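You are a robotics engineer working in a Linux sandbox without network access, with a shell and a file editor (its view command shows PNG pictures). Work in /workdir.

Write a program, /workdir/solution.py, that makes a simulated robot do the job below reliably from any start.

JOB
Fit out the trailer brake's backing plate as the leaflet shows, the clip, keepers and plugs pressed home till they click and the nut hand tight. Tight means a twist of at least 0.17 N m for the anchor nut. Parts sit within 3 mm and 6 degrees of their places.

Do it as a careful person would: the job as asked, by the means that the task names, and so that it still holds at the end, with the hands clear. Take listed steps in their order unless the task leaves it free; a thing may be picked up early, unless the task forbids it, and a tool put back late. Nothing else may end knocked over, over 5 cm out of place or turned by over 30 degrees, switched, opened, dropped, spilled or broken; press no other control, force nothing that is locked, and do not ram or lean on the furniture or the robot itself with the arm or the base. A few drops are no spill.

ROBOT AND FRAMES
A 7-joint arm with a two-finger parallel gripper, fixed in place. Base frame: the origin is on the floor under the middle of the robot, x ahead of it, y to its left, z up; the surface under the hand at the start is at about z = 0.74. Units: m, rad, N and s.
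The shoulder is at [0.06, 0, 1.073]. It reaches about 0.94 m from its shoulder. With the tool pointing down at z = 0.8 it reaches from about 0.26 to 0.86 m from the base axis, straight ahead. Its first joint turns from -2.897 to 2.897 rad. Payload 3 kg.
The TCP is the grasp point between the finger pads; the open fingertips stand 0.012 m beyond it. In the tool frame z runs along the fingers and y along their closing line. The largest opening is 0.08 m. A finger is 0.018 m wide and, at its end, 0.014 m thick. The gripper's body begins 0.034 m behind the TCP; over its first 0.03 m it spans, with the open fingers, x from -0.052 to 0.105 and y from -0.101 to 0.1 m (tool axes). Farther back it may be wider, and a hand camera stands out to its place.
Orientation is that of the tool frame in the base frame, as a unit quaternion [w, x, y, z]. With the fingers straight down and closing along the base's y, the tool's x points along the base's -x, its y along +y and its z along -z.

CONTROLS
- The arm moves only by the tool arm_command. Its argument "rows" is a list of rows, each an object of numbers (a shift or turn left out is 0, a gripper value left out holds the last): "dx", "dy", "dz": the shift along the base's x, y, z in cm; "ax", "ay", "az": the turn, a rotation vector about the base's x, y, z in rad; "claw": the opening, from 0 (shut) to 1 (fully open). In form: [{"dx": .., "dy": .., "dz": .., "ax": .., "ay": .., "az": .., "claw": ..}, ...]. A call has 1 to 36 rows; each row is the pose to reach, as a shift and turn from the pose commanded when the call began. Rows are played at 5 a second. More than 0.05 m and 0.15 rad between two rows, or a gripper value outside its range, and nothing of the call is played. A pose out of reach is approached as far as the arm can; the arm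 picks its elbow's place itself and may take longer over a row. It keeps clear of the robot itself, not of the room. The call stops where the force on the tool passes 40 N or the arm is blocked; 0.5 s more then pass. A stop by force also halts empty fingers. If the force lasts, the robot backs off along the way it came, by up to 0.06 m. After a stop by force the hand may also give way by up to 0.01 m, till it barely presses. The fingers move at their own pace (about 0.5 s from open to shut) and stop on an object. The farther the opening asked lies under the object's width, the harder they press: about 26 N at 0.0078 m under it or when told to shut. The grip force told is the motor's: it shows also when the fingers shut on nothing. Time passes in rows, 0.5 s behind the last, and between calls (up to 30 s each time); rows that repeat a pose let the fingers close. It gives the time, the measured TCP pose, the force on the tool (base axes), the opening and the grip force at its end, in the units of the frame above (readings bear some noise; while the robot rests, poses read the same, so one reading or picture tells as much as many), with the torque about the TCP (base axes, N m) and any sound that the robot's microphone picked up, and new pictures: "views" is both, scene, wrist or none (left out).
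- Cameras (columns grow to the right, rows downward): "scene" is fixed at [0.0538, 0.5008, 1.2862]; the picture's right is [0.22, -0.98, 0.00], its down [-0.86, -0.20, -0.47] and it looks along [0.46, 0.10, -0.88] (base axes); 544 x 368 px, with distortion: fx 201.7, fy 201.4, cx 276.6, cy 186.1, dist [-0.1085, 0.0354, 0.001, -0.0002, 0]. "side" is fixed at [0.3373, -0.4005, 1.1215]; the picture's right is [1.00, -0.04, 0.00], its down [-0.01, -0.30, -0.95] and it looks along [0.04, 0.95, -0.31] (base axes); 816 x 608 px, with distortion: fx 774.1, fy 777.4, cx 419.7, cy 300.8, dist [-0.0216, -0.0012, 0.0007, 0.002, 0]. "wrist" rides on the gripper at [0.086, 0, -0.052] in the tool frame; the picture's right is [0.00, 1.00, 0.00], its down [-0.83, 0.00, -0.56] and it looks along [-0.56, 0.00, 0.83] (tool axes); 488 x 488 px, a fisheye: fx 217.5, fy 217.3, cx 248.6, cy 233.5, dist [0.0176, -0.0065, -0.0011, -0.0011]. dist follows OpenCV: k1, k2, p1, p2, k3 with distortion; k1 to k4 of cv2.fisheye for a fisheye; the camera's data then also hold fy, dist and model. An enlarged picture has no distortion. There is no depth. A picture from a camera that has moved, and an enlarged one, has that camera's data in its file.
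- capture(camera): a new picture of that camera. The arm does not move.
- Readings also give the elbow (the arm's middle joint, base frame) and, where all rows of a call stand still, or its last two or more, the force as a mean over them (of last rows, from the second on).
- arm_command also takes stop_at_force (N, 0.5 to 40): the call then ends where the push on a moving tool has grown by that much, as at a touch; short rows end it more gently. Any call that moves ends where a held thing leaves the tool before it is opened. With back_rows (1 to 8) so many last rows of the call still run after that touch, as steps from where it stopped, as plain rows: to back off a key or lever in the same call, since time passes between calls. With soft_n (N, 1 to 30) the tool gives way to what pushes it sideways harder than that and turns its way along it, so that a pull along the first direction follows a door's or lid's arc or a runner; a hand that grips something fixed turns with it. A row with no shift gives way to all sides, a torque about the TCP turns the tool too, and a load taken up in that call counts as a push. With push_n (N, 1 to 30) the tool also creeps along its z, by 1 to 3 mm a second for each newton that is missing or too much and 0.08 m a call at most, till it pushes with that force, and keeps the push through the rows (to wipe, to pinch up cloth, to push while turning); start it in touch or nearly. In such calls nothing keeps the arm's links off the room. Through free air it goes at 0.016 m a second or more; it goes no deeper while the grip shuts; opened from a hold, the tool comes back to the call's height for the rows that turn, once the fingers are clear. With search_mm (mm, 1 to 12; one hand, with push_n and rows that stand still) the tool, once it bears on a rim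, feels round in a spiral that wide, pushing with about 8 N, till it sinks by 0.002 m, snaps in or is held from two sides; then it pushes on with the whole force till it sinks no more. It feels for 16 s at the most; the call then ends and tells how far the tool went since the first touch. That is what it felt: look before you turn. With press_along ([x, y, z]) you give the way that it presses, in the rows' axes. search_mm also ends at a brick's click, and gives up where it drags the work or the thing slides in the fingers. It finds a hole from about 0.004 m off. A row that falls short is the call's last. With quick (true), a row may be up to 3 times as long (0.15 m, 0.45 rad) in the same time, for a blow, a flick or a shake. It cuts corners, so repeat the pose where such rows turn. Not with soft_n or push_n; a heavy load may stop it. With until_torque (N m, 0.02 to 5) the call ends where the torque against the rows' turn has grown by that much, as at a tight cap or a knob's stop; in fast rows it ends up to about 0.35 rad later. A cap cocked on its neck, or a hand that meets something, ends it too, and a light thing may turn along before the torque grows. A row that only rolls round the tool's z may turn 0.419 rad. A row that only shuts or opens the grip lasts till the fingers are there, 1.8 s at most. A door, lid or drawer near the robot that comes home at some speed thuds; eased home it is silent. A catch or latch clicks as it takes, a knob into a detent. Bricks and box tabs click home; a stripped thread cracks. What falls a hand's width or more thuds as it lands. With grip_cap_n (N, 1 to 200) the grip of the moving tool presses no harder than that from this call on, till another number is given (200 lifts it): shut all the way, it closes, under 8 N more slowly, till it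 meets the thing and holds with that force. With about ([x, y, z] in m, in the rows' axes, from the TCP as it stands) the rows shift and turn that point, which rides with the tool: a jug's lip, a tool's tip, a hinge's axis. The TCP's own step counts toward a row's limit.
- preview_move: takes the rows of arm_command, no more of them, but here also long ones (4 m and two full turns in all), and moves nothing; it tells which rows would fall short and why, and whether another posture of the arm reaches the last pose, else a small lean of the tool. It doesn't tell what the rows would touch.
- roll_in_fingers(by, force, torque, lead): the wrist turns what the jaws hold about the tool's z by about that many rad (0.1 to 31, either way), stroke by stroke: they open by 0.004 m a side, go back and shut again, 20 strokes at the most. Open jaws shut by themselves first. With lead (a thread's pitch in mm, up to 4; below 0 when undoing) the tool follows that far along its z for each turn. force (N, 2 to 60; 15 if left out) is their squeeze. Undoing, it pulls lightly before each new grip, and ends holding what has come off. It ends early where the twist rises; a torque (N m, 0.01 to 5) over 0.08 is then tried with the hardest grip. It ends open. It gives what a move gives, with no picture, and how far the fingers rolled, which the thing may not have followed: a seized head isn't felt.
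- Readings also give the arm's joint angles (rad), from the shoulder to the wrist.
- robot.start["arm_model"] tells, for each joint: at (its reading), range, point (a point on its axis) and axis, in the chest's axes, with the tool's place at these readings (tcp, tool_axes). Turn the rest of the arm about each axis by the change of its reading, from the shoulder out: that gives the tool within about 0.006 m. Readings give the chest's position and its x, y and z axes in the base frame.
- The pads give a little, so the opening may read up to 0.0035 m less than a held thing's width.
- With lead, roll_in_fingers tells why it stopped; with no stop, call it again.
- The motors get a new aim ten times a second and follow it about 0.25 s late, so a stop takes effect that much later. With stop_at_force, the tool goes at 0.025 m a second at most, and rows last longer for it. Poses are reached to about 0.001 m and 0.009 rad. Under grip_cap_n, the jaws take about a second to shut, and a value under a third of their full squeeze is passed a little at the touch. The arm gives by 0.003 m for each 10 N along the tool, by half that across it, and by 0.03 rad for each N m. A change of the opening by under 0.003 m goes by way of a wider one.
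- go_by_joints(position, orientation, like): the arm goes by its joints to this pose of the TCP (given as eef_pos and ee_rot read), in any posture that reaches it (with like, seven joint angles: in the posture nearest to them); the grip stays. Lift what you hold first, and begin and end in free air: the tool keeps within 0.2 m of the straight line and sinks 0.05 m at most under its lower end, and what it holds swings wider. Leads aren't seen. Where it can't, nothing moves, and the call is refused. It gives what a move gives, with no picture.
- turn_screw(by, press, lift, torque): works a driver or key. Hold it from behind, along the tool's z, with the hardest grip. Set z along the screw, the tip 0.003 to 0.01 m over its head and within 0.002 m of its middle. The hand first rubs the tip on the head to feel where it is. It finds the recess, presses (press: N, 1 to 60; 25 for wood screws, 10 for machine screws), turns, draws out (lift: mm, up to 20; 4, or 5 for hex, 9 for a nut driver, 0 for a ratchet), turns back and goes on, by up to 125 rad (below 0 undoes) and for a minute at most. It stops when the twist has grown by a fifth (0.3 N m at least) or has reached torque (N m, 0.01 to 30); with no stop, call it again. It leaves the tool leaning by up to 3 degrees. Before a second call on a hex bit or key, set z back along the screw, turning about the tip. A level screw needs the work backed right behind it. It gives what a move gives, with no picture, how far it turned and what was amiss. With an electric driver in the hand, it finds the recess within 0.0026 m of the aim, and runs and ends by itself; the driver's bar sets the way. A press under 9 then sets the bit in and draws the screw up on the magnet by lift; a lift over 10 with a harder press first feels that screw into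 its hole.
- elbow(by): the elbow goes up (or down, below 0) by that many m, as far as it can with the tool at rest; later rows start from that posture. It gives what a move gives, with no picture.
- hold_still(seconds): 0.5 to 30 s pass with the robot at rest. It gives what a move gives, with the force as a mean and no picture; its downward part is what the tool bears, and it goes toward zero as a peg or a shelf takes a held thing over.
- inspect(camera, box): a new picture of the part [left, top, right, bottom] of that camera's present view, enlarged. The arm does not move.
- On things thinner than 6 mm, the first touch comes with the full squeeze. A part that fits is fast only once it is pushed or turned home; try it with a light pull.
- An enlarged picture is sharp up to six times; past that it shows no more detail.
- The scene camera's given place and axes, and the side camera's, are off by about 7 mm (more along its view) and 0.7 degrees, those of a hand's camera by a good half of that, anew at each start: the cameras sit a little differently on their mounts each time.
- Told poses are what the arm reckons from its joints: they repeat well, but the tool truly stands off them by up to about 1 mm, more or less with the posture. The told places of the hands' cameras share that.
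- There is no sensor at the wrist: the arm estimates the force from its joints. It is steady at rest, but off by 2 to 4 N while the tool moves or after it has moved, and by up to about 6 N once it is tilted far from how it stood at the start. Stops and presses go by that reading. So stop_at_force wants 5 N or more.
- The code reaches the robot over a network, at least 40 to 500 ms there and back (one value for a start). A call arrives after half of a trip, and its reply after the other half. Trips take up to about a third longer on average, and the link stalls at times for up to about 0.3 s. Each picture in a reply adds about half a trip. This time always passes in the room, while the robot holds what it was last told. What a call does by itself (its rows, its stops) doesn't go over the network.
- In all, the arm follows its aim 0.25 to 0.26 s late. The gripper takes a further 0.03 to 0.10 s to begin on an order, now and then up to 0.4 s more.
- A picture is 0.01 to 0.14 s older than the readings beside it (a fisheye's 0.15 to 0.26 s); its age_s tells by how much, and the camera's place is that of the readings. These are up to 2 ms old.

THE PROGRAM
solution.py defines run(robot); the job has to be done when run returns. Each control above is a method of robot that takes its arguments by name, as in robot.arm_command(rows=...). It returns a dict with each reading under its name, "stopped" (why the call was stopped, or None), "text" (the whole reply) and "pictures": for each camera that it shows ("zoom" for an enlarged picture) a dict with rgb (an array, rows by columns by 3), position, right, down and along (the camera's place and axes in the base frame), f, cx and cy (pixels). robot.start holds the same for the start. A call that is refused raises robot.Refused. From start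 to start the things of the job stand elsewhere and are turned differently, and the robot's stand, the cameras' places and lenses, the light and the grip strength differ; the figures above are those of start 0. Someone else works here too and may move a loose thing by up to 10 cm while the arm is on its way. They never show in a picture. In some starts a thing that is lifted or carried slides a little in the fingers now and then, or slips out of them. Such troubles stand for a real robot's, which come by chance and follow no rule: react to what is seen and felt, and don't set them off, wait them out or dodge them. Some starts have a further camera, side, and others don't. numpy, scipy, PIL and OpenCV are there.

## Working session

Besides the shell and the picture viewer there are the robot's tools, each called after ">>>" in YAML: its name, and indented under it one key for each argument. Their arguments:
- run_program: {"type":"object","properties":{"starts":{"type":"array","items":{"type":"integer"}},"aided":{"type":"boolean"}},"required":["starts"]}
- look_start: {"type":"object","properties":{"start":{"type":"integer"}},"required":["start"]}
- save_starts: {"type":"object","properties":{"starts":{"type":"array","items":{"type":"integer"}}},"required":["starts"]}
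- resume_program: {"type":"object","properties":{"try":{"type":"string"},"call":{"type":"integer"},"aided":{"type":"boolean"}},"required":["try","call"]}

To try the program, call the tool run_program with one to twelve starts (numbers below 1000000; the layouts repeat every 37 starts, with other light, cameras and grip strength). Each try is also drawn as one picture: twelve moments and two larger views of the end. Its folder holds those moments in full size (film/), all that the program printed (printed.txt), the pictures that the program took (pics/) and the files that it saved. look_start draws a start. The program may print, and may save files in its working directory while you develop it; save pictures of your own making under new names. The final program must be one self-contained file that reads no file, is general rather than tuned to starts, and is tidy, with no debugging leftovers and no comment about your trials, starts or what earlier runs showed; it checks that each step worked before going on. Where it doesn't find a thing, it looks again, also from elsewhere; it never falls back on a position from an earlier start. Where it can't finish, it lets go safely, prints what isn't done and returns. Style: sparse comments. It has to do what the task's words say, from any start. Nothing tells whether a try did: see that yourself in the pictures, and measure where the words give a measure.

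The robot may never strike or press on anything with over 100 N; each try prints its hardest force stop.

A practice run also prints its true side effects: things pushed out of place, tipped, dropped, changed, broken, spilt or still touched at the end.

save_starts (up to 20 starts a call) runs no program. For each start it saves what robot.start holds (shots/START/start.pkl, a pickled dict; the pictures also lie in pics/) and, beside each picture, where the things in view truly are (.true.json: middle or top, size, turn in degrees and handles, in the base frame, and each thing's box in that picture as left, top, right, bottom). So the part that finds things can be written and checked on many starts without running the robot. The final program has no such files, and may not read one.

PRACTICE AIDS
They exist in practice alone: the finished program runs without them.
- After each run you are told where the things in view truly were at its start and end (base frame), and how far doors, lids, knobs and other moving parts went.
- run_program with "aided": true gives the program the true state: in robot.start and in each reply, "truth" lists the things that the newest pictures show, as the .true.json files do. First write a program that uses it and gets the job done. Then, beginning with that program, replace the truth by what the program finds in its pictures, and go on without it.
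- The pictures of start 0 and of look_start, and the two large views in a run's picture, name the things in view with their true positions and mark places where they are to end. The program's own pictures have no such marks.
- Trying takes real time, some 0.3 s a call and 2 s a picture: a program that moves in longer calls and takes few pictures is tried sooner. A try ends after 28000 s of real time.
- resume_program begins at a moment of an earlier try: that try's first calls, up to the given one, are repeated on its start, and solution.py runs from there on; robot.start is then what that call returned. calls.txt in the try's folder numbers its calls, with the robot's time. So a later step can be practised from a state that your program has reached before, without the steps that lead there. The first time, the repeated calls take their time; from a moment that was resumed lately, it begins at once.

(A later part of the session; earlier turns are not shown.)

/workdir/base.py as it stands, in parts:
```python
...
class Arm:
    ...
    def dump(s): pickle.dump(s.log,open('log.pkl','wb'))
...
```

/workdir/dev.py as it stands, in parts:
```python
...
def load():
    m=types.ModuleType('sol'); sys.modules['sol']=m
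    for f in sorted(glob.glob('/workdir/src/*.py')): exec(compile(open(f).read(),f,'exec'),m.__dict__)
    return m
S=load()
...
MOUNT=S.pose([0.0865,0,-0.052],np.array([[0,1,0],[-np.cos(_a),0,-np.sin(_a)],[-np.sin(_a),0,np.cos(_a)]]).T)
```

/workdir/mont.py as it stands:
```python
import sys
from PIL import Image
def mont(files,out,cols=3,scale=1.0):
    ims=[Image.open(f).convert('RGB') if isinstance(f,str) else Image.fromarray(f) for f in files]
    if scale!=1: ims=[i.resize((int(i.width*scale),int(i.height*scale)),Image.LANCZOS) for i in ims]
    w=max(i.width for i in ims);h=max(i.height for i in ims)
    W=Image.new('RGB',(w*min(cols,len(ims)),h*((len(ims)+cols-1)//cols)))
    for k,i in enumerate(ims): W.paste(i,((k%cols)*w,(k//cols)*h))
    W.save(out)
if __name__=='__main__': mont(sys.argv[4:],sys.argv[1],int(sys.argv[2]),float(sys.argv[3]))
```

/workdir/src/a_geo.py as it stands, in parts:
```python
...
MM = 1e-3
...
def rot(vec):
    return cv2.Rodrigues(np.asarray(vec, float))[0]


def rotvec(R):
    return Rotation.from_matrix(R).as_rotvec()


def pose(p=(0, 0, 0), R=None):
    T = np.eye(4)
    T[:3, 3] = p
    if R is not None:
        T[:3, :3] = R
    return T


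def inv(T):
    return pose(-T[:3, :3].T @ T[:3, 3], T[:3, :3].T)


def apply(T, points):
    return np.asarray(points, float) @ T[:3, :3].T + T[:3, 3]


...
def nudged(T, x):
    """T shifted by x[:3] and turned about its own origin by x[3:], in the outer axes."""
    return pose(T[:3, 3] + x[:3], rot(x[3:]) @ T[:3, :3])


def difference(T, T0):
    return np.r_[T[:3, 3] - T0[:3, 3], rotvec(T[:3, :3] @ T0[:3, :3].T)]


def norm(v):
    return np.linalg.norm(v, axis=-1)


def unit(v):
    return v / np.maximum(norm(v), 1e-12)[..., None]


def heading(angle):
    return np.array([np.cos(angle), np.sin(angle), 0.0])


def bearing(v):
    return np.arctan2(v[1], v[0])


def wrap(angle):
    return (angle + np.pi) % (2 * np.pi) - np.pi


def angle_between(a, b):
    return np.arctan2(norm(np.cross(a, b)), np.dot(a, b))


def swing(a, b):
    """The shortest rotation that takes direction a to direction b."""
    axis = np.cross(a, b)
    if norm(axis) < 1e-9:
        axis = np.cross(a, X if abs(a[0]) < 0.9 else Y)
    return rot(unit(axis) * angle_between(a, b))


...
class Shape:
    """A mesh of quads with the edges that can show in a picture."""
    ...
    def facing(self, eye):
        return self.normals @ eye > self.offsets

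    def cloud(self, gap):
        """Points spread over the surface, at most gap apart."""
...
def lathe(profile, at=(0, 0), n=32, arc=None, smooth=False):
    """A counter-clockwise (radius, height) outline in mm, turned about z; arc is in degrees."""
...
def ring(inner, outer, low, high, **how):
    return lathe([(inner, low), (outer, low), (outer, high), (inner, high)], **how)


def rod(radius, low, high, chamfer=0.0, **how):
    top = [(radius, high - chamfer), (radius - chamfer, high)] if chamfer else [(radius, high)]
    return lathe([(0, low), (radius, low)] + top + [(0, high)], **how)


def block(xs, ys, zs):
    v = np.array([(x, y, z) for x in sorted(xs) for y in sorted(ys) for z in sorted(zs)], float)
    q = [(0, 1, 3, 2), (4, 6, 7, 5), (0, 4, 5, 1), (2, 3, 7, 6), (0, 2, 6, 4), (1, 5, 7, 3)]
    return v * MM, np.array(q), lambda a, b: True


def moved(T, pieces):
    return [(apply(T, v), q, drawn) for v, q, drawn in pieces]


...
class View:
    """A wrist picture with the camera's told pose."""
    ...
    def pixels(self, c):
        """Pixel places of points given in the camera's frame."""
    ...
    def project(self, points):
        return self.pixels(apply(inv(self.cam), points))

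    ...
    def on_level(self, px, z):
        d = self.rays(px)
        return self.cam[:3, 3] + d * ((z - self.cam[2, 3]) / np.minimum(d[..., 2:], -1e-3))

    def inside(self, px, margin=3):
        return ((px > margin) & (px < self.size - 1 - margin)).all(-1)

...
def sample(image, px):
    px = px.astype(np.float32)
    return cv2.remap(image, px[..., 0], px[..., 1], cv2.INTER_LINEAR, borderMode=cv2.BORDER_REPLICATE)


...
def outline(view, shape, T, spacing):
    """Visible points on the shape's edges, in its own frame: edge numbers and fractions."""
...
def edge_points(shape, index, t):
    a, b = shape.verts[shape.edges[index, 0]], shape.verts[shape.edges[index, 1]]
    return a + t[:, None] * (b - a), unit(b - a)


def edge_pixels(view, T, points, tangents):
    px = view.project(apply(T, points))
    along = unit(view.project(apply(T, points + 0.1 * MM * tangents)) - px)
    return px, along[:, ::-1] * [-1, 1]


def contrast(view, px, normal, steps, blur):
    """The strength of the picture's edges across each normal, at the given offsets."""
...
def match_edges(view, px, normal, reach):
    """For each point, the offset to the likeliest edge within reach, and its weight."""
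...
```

View /workdir/tmp/m2.png

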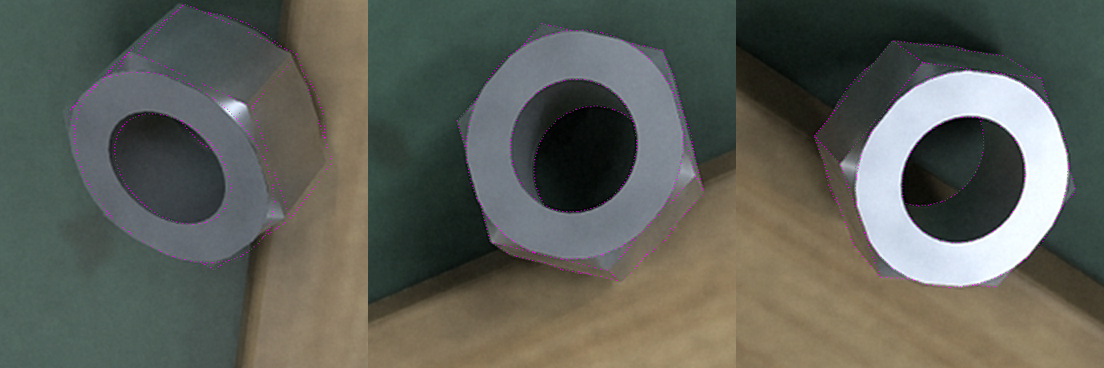

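```bash
cd /workdir; rm -f tmp/*.png
cat >> src/a_geo.py <<'E'


def edge_terms(view, shape, T, reach, spacing=4.0, with_camera=False):
    """Edge offsets in pixels, their weights, and how they change with the pose (and camera)."""
    points, tangents = edge_points(shape, *outline(view, shape, T, spacing))
    if len(points) < 4:
        return np.zeros(0), np.zeros(0), np.zeros((0, 12 if with_camera else 6))
    px, normal = edge_pixels(view, T, points, tangents)
    offset, weight = match_edges(view, px, normal, reach)
    tiny = 1e-5 * np.eye(6)
    frames = [inv(view.cam) @ nudged(T, e) for e in tiny]
    if with_camera:
        frames += [inv(view.cam @ nudged(np.eye(4), e)) @ T for e in tiny]
    slopes = [((view.pixels(apply(C, points)) - px) * normal).sum(1) / 1e-5 for C in frames]
    return offset, weight, np.array(slopes).T


def robust_step(terms, reach, strayed, sigma):
    offset, weight, J = (np.concatenate(t) for t in zip(*terms))
    firmness = 1 / np.asarray(sigma, float) ** 2
    step = np.zeros(J.shape[1])
    for k in range(5):
        w = 0.25 * weight / (1 + ((offset - J @ step) / (0.3 * reach)) ** 2) ** (1 + k // 3)
        w /= max(1.0, reach / 4) ** 2
        step = np.linalg.solve((J.T * w) @ J + np.diag(firmness), J.T @ (w * offset) - firmness * strayed)
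    return step


def refine(views, shape, T, reaches, sigma, prior=None, spacing=4.0):
    """The pose near T that lays the shape's edges on the pictures' edges."""
    prior = T if prior is None else prior
    for reach in reaches:
        terms = [edge_terms(v, shape, T, reach, spacing) for v in views]
        T = nudged(T, robust_step(terms, reach, difference(T, prior), sigma))
    return T


def support(view, shape, T, slack=1.5):
    """The share of the shape's visible edges that the picture shows, and their number."""
    points, tangents = edge_points(shape, *outline(view, shape, T, 3.0))
    if len(points) < 8:
        return 0.0, 0
    px, normal = edge_pixels(view, T, points, tangents)
    steps = np.arange(-12, 13) * 0.25 * slack
    s = contrast(view, px, normal, steps, 1.0)
    near = s[:, 8:17].max(1)
    lift = np.maximum(near - 0.6 * np.minimum(s[:, :3].mean(1), s[:, -3:].mean(1)), 0)
    peaked = np.minimum(near / np.maximum(s.max(1), 1e-6), 1) ** 2
    return float((peaked * lift ** 2 / (lift ** 2 + 0.04 ** 2)).mean()), len(points)


def silhouette(view, shape, T, scale=1.0):
    """The mask of the pixels that the shape covers."""
    C = inv(view.cam) @ T
    corners = apply(C, shape.verts)[shape.quads[shape.facing(inv(C)[:3, 3])]]
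    corners = corners[corners[..., 2].min(1) > 2 * MM]
    px = np.clip((view.pixels(corners) + 0.5) * scale - 0.5, -4000, 4000)
    mask = np.zeros((view.size[::-1] * scale).astype(int), np.uint8)
    for quad in np.round(px * 8).astype(np.int32):
        cv2.fillConvexPoly(mask, quad, 1, shift=3)
    return mask > 0
E
cat > src/b_models.py <<'E'


# ---------------------------------------------------------------- the brake
# Plate frame, in mm: origin in the middle of the plate's face, y toward its TOP mark.

TABLE_TO_PLATE = 20.7 * MM
TABLE, BOARD = -TABLE_TO_PLATE, -11.7 * MM
BOARD_X, BOARD_Y = (-0.399, 0.399), (-0.179, 0.147)
HOLD_PINS = [(-98.6, 0.0), (98.6, 0.0)]
SHOE_PINS = [(-62.0, 79.4), (62.0, 79.4)]
SOCKETS = [(50.6, 35.4), (59.7, -16.0)]
GUIDES = [(-38.4, -26.9), (-59.6, -41.7)]
LEVER_PIN, POST, STUD, CRADLE = (-15.5, 57.95), (0.0, -60.0), (0.0, 101.8), (0.0, -103.5)


def cradle(x, y, z):
    pieces = []
    for side in (-1, 1):
        xs = (x + 4.9 * side, x + 11 * side)
        pieces.append(block(xs, (y - 11.7, y + 11.7), (z, z + 11)))
        for end in (-1, 1):
            pieces.append(block(xs, (y + 7.8 * end, y + 11.7 * end), (z + 11, z + 20)))
            pieces.append(block(xs, (y + 10.4 * end, y + 11.7 * end), (z + 20, z + 24.4)))
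    return pieces


def plate_pieces():
    pieces = [ring(35.6, 131.7, -0.1, 0, n=40), ring(131.7, 134.8, -3, 5.5, n=40),
              rod(16.1, 0, 22.2, at=STUD), rod(6.25, 22.2, 52.6, 1.2, at=STUD, n=24),
              rod(4.55, 0, 24.1, 1.2, at=LEVER_PIN, n=24)]
    for at in HOLD_PINS:
        pieces += [rod(9.05, 0, 18.5, at=at, n=24), rod(3.15, 18.5, 58.2, 0.85, at=at, n=16)]
    for at in SHOE_PINS:
        pieces += [rod(9.05, 0, 18.5, at=at, n=24), rod(5.0, 18.5, 30.2, 1.2, at=at, n=24)]
    pieces += [ring(6.3, 10.9, 0, 7.8, at=at) for at in SOCKETS]
    pieces += [lathe([(0, 0), (2.95, 0), (2.95, 10), (1.1, 14), (0, 14)], at=at, n=12) for at in GUIDES]
    return pieces + cradle(*CRADLE, 0)


def holder_pieces():
    """The wooden rests and pegs of the kit's board."""
    low, high = BOARD / MM, BOARD / MM + 8
    pieces = cradle(301, -143, low) + [block((168, 182), (-157, -99), (low, high))]
    for x in (172.5, 221):
        pieces += [ring(6.3, 10.9, low, high, at=(x, -55), n=16), rod(3.3, low, low + 10, at=(x, 55), n=8),
                   block((x - 5.5, x + 5.5), (95, 131), (low, high))]
    return pieces


def coil(inner, outer, height, bend):
    h, c = height / 2, bend
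    right = [(outer - c, -h), (outer - 0.3 * c, 0.3 * c - h), (outer, c - h),
             (outer, h - c), (outer - 0.3 * c, h - 0.3 * c), (outer - c, h)]
    return [lathe(right + [(inner + outer - r, z) for r, z in right[::-1]], smooth=True)]


def cap(outer, inner, height, depth):
    h = height / 2
    return [lathe([(inner, -h), (outer, -h), (outer, h), (0, h), (0, depth - h), (inner, depth - h)])]


def shoe(side, lining):
    def arc(a, b):
        return (a, b) if side > 0 else (180 - b, 180 - a)
    pin = side > 0
    return [ring(84.8, 118.2, 18.5, 21.6, arc=arc(-64.9, 78), n=28),
            ring(118.2, 120.3, 0, 39.8, arc=arc(-63.3, 70.1), n=28),
            ring(120.3, 125.2, 0.8, 39, arc=arc(*lining), n=28),
            ring(3.73, 3.74, 18.5, 21.62, at=HOLD_PINS[pin], n=16),
            ring(5.62, 5.63, 18.5, 21.62, at=SHOE_PINS[pin], n=16)]


PLATE = Shape(plate_pieces())
PLATE_ROUGHLY = Shape([ring(35.6, 35.7, -0.1, 0, n=40), ring(134.7, 134.8, 5.4, 5.5, n=40)]
                      + [ring(6.3, 6.4, 7.7, 7.8, at=at) for at in SOCKETS])
HOLDERS = Shape(holder_pieces())
SHAPES = {name: Shape(pieces) for name, pieces in {
    "lever": [ring(50.9, 68.9, 0, 8, arc=(112, 263), n=24), ring(5.1, 11, 0, 8, at=LEVER_PIN),
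              rod(12, 0, 8, at=POST), rod(5.05, 8, 51, 1.2, at=POST, n=24)],
    "green spring": coil(5.8, 10.9, 12.2, 2.4),
    "magnet": [lathe([(5.6, -10), (24.9, -10), (24.9, 9), (23, 10), (18.8, 10), (11.05, 10), (6.8, 10),
                      (5.6, 8.8)], n=48)],
    "clip": cap(9.0, 5.8, 13.6, 10.8),
    "brown shoe": shoe(-1, (-40, 56.1)),
    "grey shoe": shoe(1, (-58, 66.2)),
    "plug": [lathe([(0, -9.5), (5, -9.5), (5.75, -8.7), (5.75, -2.45), (10.95, -2.45), (10.95, 7.5), (9, 9.5),
                    (0, 9.5)])],
    "adjuster": [lathe([(0, -39.8), (6.2, -39.8), (7, -39), (7, -2.9), (13.7, -2.9), (13.7, 2.9), (7, 2.9),
                        (7, 39), (6.2, 39.8), (0, 39.8)])],
    "seat": [ring(3.7, 10.95, -2.7, 2.7)],
    "red spring": coil(4.0, 8.45, 21.6, 1.9),
    "keeper": cap(10.95, 3.9, 10.8, 8.5),
    "washer": [ring(6.85, 21.95, -1.6, 1.6, n=48)],
    "nut": [ring(6.5, 11.1, -6, 6), ring(12.7, 12.75, -5, 5, n=6)],
}.items()}


# ---------------------------------------------------------------- the hand, in the tool frame

CAMERA_PITCH = np.arctan2(0.5626, 0.8267)
CAMERA_MOUNT = pose((0.0865, 0, -0.052), rot(-CAMERA_PITCH * Y) @ rot(np.pi / 2 * Z))
FINGERTIP = 12 * MM
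FULLY_OPEN = 0.08
PALM = [block((-19, 19), (-101, 101), (-50, -34)), block((-27, 27), (-101, 101), (-108, -50))]


def finger_pieces(side, gap):
    y = gap / 2 / MM
    return [block((-9, 9), (side * y, side * (y + 14)), (-5.5, 12)),
            block((-10, 10), (side * (y + 8), side * (y + 20)), (-13, -5.5)),
            block((-10.5, 10.5), (side * (y + 12), side * (y + 26)), (-34, -13))]


def hand_shape(gap):
    """What of the hand can stand in the wrist camera's view."""
    return Shape(finger_pieces(1, gap - 1.5 * MM) + finger_pieces(-1, gap - 1.5 * MM) + PALM)


FINGER_POINTS = Shape(finger_pieces(1, 0)).cloud(3 * MM)
BODY_POINTS = Shape(PALM + [block((-52, -27), (-25, 25), (-80, -44)), block((-45, 45), (-50, 50), (-200, -108)),
                            block((27, 70), (-6, 6), (-105, -64))]
                    + moved(CAMERA_MOUNT, [block((-13, 13), (-10, 13), (-26, 0))])).cloud(7 * MM)
E
cat > src/c_arm.py <<'E'


# ---------------------------------------------------------------- the arm

UPPER_ARM, FOREARM, FOREARM_KINK, WRIST_OFFSET, HAND_LENGTH = 0.3266, 0.3928, 0.211, 0.088, 0.207
STRAIGHT_DOWN = np.diag([-1.0, 1.0, -1.0])


def attitude(yaw, lean=(0, 0, 0)):
    """Fingers down with the camera looking toward yaw, then turned by the rotation vector lean."""
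    return rot(lean) @ rot(yaw * Z) @ STRAIGHT_DOWN


def yaw_and_lean(R):
    upright = swing(-Z, R[:, 2])
    return bearing(-(upright.T @ R)[:, 0]), rotvec(upright)


class Arm:
    """Moves the tool to absolute poses, in the frame of the wrist camera's told places."""

    def __init__(self, robot):
        self.robot = robot
        start = robot.start
        model = start["arm_model"]
        self.shoulder = np.array(start["chest position"]) + model["point"][1]
        self.roll_range = model["range"][6]
        self.offsets = []
        self.mount_error = np.eye(4)
        self.claw = start["opening"]
        self.sounds = []
        self.read(start)
        self.aim = self.at

    def read(self, reply):
        w, x, y, z = reply["ee_rot"]
        self.told = pose(reply["eef_pos"], Rotation.from_quat([x, y, z, w]).as_matrix())
        self.at = nudged(self.told, np.mean(self.offsets[-12:], 0)) if self.offsets else self.told
        self.force = np.array(reply["force"], float)
        self.opening = reply["opening"]
        self.roll = reply["joint angles"][6]
        self.stopped = reply["stopped"]
        self.sounds += [line for line in reply["text"].splitlines() if line.startswith(("sound", "heard"))]
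        return reply

    def posture(self, T):
        """Spare reach (m), wrist bend and roll (rad) of the elbow-up posture for a tool pose."""
        axis = T[:3, 2]
        hub = T[:3, 3] - HAND_LENGTH * axis - self.shoulder
        forearm = unit(hub * [1, 1, 0]) - 0.4 * Z
        for _ in range(6):
            out = unit(forearm - (forearm @ axis) * axis)
            wrist = hub - WRIST_OFFSET * out
            span = norm(wrist)
            inner = np.arccos(np.clip((span ** 2 + FOREARM ** 2 - UPPER_ARM ** 2) / (2 * span * FOREARM), -1, 1))
            pitch = np.arcsin(wrist[2] / span) - inner - FOREARM_KINK
            forearm = np.cos(pitch) * unit(wrist * [1, 1, 0]) + np.sin(pitch) * Z
        middle = np.mean(self.roll_range)
        roll = middle + wrap(np.arctan2(np.cross(out, -T[:3, 0]) @ axis, -out @ T[:3, 0]) - middle)
        ahead = np.cross(Z, wrist) @ np.cross(forearm, axis) > -0.3 * norm(np.cross(Z, wrist)) * norm(
            np.cross(forearm, axis))
        return UPPER_ARM + FOREARM - span, angle_between(forearm, axis) * (1 if ahead else -1), roll

    def reaches(self, T, spare=0.004, slack=0.12):
        left, bend, roll = self.posture(T)
        return (spare < left < 0.46 and bend > 0.3
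                and self.roll_range[0] + slack < roll < self.roll_range[1] - slack)

    def roll_from(self, T, roll):
        """The tool's yaw counted from the arm's plane, unwrapped like the given roll."""
        return roll + wrap(bearing(T[:3, 3] - self.shoulder) - yaw_and_lean(T[:3, :3])[0] - roll)

    def between(self, A, B, roll_a):
        """A function of 0..1 that leads from pose A to B without winding the wrist past its stops."""
        a, b = self.roll_from(A, roll_a), self.roll_from(B, self.posture(B)[2])
        if norm(rotvec(B[:3, :3] @ A[:3, :3].T)) < 0.2:
            b = a + wrap(b - a)
        lean_a, lean_b = yaw_and_lean(A[:3, :3])[1], yaw_and_lean(B[:3, :3])[1]
        yaw_a, yaw_b = bearing(A[:3, 3] - self.shoulder) - a, bearing(B[:3, 3] - self.shoulder) - b

        def at(t):
            return pose(A[:3, 3] + t * (B[:3, 3] - A[:3, 3]),
                        attitude(yaw_a + t * (yaw_b - yaw_a), lean_a + t * (lean_b - lean_a)))
        return at, abs(yaw_b - yaw_a) + norm(lean_b - lean_a)

    def route(self, waypoints, step=0.045, turn=0.135):
        poses, A, roll = [], self.aim, self.roll
        for B in waypoints:
            at, angle = self.between(A, B, roll)
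            n = max(1, int(np.ceil(max(norm(B[:3, 3] - A[:3, 3]) / step, angle / turn))))
            marks = np.arange(1, n + 1) / n if n < 3 else np.r_[(np.arange(n) + 0.5) / n, 1]
            poses += [at(t) for t in marks]
            A, roll = B, self.posture(B)[2]
        return poses

    def play(self, poses, claw=None, touching=False, **options):
        """Runs through the poses, one a row. True if nothing stopped the arm."""
        if claw is not None:
            self.claw = float(np.clip(claw, 0, FULLY_OPEN))
        while poses:
            chunk = []
            for T in poses[:36]:
                d = difference(T, self.aim)
                if chunk and norm(d[3:]) > 2.9:
                    break
                chunk.append(dict(zip(("dx", "dy", "dz", "ax", "ay", "az"), (d * [100, 100, 100, 1, 1, 1]).tolist()),
                                  claw=self.claw / FULLY_OPEN))
            last, poses = poses[len(chunk) - 1], poses[len(chunk):]
            self.read(self.robot.arm_command(rows=chunk, **options))
            astray = not touching and norm(self.at[:3, 3] - last[:3, 3]) > 0.012
            self.aim = self.at if self.stopped or astray else last
            if self.stopped or astray:
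                return False
        return True

    def go(self, *waypoints, step=0.045, turn=0.135, rest=0, **options):
        return self.play(self.route(waypoints, step, turn) + [waypoints[-1]] * rest, **options)

    def grip(self, width, **options):
        return self.play([self.aim] * 2, claw=width, touching=True, **options)

    def wait(self, seconds=0.5):
        self.read(self.robot.hold_still(seconds=seconds))

    def camera(self, T=None):
        return (self.at if T is None else T) @ CAMERA_MOUNT @ self.mount_error

    def picture(self, points=None, margin=0.0):
        """A wrist picture: the whole view, or enlarged round the given points."""
        if points is None:
            view = View(self.robot.capture(camera="wrist")["pictures"]["wrist"])
        else:
            lens = View(self.robot.start["pictures"]["wrist"])
            local = apply(inv(self.camera()), np.reshape(points, (-1, 3)))
            px = lens.pixels(local)
            pad = max(lens.focal[0] * margin / norm(local).mean(), 4)
            middle = np.clip((px.min(0) + px.max(0)) / 2, 60, lens.size - 60)
            half = np.clip(np.ptp(px, axis=0) / 2 + pad, 36, 170)
            box = np.r_[np.maximum(middle - half, 20), np.minimum(middle + half, lens.size - 20)]
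            view = View(self.robot.inspect(camera="wrist", box=box.tolist())["pictures"]["zoom"])
        self.at = view.tool = view.told @ inv(CAMERA_MOUNT)
        self.offsets.append(difference(self.at, self.told))
        view.cam = view.told @ self.mount_error
        view.blockers = [(hand_shape(self.opening), view.tool)]
        return view
E
cat > src/d_see.py <<'E'


# ---------------------------------------------------------------- finding the plate

def blue_centre(view, level):
    """Where the blue disc in the plate's middle lies on the given level, and which way its label is."""
    tones = view.tones(0.8)
    blue = ((tones[..., 2] - tones[..., 0] > 0.42) & (tones[..., 2] - tones[..., 1] > 0.2)).astype(np.uint8)
    count, labels = cv2.connectedComponents(cv2.morphologyEx(blue, cv2.MORPH_OPEN, np.ones((3, 3))))
    best = None
    for k in range(1, count):
        px = np.argwhere(labels == k)[:, ::-1]
        if len(px) < 60 or not view.inside(px, 2).all():
            continue
        flat = view.on_level(px, level)[:, :2].astype(np.float32)
        centre, radius = cv2.minEnclosingCircle(flat)
        filled = cv2.contourArea(cv2.convexHull(flat * 1000)) * MM ** 2 / (np.pi * radius ** 2)
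        error = abs(np.log(radius / 0.0355)) + abs(filled - 0.85)
        if error < 0.4 and (best is None or error < best[0]):
            best = error, np.r_[centre, level], radius
    if best is None:
        return None
    _, centre, radius = best
    around = np.array([heading(a) for a in np.radians(np.arange(0, 360, 4))])
    px = view.project(centre + radius * np.linspace(0.55, 0.85, 6)[:, None, None] * around)
    red = sample(tones, px)[..., 0].mean(0)
    white = np.maximum(red - np.median(red) - 0.15, 0)
    return (centre, bearing(white @ around)) if white.any() else None


def fit_plate_and_mount(views, T, mount_error, stages):
    """Fits the plate's pose and the error of the camera's mounting together."""
    prior = T
    sigma = np.r_[0.02, 0.02, 0.001, 0.0005, 0.0005, 0.2, [0.006] * 3, [0.007] * 3]
    for shape, reach in stages:
        for view in views:
            view.cam = view.told @ mount_error
        terms = [edge_terms(view, shape, T, reach, with_camera=True) for view in views]
        step = robust_step(terms, reach, np.r_[difference(T, prior), difference(mount_error, np.eye(4))], sigma)
        T, mount_error = nudged(T, step[:6]), mount_error @ nudged(np.eye(4), step[6:])
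    for view in views:
        view.cam = view.told @ mount_error
    return T, mount_error
E
cat > solution.py <<'E'
import sys; sys.path.insert(0,'/workdir')
from dev import *
from sol import *
def run(robot):
    L=open('log.txt','w'); out={}
    arm=Arm(robot)
    over=pose(arm.shoulder*[1,1,0]+0.5*heading(0.65)+1.08*Z,attitude(0.65,0.3*heading(0.65+np.pi/2)))
    arm.go(over); v=arm.picture(); out['over']=v
    c,up=blue_centre(v,0.758); P=pose([c[0],c[1],0.7607],rot((up-np.pi/2)*Z)); print(c,np.degrees(up),file=L)
    b=bearing(c-arm.shoulder); views=[]
    def aimed(yaw,tilt,dist,slant,at):
        R=attitude(yaw)@rot(tilt*Y); cam=at+dist*(np.cos(slant)*Z-np.sin(slant)*heading(yaw))
        return pose(cam-R@CAMERA_MOUNT[:3,3],R)
    for dy,tilt,dist,slant in ((-1.5,0,0.2,0.5),(-0.4,-0.2,0.26,0.75),(0.4,0.35,0.2,0.15),(1.5,0,0.3,0.3),(2.6,0.4,0.27,0.1),(3.2,0,0.22,0.2)):
        T=aimed(b+dy,tilt,dist,slant,P[:3,3]); ok=arm.go(T,rest=1)
        views.append(arm.picture(apply(P,[0.135*heading(a) for a in np.arange(8)*np.pi/4])))
        print(ok,arm.stopped,np.round(arm.posture(T),3),arm.roll,np.round(difference(arm.at,T)*1e3,1),file=L)
    out['calib']=views; out['P0']=P; sv=[]
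    for u in (-0.38,-0.2,0,0.2,0.4):
        at=apply(P,[u,0,0]); bb=bearing(at-arm.shoulder)
        for slant in (0,-0.2,-0.4,-0.6):
            T=aimed(bb+3.0,0.4,0.26,slant,at)
            if arm.reaches(T,0.02): break
        ok=arm.go(T,rest=1); sv.append(arm.picture())
        print(ok,arm.stopped,slant,np.round(arm.posture(T),3),arm.roll,np.round(difference(arm.at,T)*1e3,1),file=L)
    out['survey']=sv
    for v in [out['over']]+views+sv: v.blockers=[]; v.blurred={}
    pickle.dump(out,open('log.pkl','wb')); L.close()
E
python3 -c "
from dev import *
import time
print(np.round(S.CAMERA_MOUNT,3),np.round(MOUNT,3),len(S.FINGER_POINTS),len(S.BODY_POINTS))
class R: start=pickle.load(open('shots/0/start.pkl','rb'))
a=S.Arm(R); print(a.posture(a.at),R.start['joint angles'])
for s in range(25):
    st=pickle.load(open(f'shots/{s}/start.pkl','rb')); r=S.blue_centre(S.View(st['pictures']['wrist']),0.758); print(None if r is None else (np.round(r[0][:2],3).tolist(),round(np.degrees(r[1]))),end=' ')
"
```

```text
[[ 0.    -0.827 -0.563  0.086]
 [ 1.     0.     0.     0.   ]
 [ 0.    -0.563  0.827 -0.052]
 [ 0.     0.     0.     1.   ]] [[ 0.    -0.827 -0.563  0.086]
 [ 1.     0.     0.     0.   ]
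 [ 0.    -0.563  0.827 -0.052]
 [ 0.     0.     0.     1.   ]] 610 3010
(np.float64(0.3098998828216776), np.float64(1.0496699620580585), np.float64(0.8151684240620449)) [0.784, -0.318, 0.03, 2.41, 0.01, 1.049, 0.805]
([0.313, 0.488], 45) ([0.607, 0.337], 45) ([0.567, 0.31], 45) ([0.502, 0.307], 45) ([0.538, 0.201], 45) ([0.61, 0.127], 55) ([0.392, 0.477], 45) ([0.472, 0.483], 45) ([0.53, 0.345], 44) ([0.398, 0.339], 45) ([0.57, 0.307], 44) ([0.57, 0.311], 46) ([0.574, 0.379], 45) ([0.603, 0.342], 45) ([0.497, 0.308], 45) ([0.464, 0.483], 44) ([0.402, 0.417], 47) ([0.569, 0.377], 45) ([0.604, 0.203], 45) ([0.57, 0.168], 45) ([0.465, 0.411], 44) ([0.393, 0.487], 45) ([0.461, 0.408], 44) ([0.585, 0.377], 48) None 
```

```bash
cd /workdir && ls && cat solution.py && wc -l src/*.py dev.py
```

```text
__pycache__
all.txt
ba.py
base.py
data0.pkl
dev.py
fitbig.py
fitplate.py
fitplate2.py
fitplate3.py
fitsmall.py
lst.py
mont.py
pfit.py
pics
runs
shots
solution.py
src
start0
tmp
x0.npy
x0b.npy
import sys; sys.path.insert(0,'/workdir')
from dev import *
from sol import *
def run(robot):
    L=open('log.txt','w'); out={}
    arm=Arm(robot)
    over=pose(arm.shoulder*[1,1,0]+0.5*heading(0.65)+1.08*Z,attitude(0.65,0.3*heading(0.65+np.pi/2)))
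    arm.go(over); v=arm.picture(); out['over']=v
    c,up=blue_centre(v,0.758); P=pose([c[0],c[1],0.7607],rot((up-np.pi/2)*Z)); print(c,np.degrees(up),file=L)
    b=bearing(c-arm.shoulder); views=[]
    def aimed(yaw,tilt,dist,slant,at):
        R=attitude(yaw)@rot(tilt*Y); cam=at+dist*(np.cos(slant)*Z-np.sin(slant)*heading(yaw))
        return pose(cam-R@CAMERA_MOUNT[:3,3],R)
    for dy,tilt,dist,slant in ((-1.5,0,0.2,0.5),(-0.4,-0.2,0.26,0.75),(0.4,0.35,0.2,0.15),(1.5,0,0.3,0.3),(2.6,0.4,0.27,0.1),(3.2,0,0.22,0.2)):
        T=aimed(b+dy,tilt,dist,slant,P[:3,3]); ok=arm.go(T,rest=1)
        views.append(arm.picture(apply(P,[0.135*heading(a) for a in np.arange(8)*np.pi/4])))
        print(ok,arm.stopped,np.round(arm.posture(T),3),arm.roll,np.round(difference(arm.at,T)*1e3,1),file=L)
    out['calib']=views; out['P0']=P; sv=[]
    for u in (-0.38,-0.2,0,0.2,0.4):
        at=apply(P,[u,0,0]); bb=bearing(at-arm.shoulder)
        for slant in (0,-0.2,-0.4,-0.6):
            T=aimed(bb+3.0,0.4,0.26,slant,at)
            if arm.reaches(T,0.02): break
        ok=arm.go(T,rest=1); sv.append(arm.picture())
        print(ok,arm.stopped,slant,np.round(arm.posture(T),3),arm.roll,np.round(difference(arm.at,T)*1e3,1),file=L)
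    out['survey']=sv
    for v in [out['over']]+views+sv: v.blockers=[]; v.blurred={}
    pickle.dump(out,open('log.pkl','wb')); L.close()
  354 src/a_geo.py
  122 src/b_models.py
  145 src/c_arm.py
   43 src/d_see.py
   46 dev.py
  710 total
```

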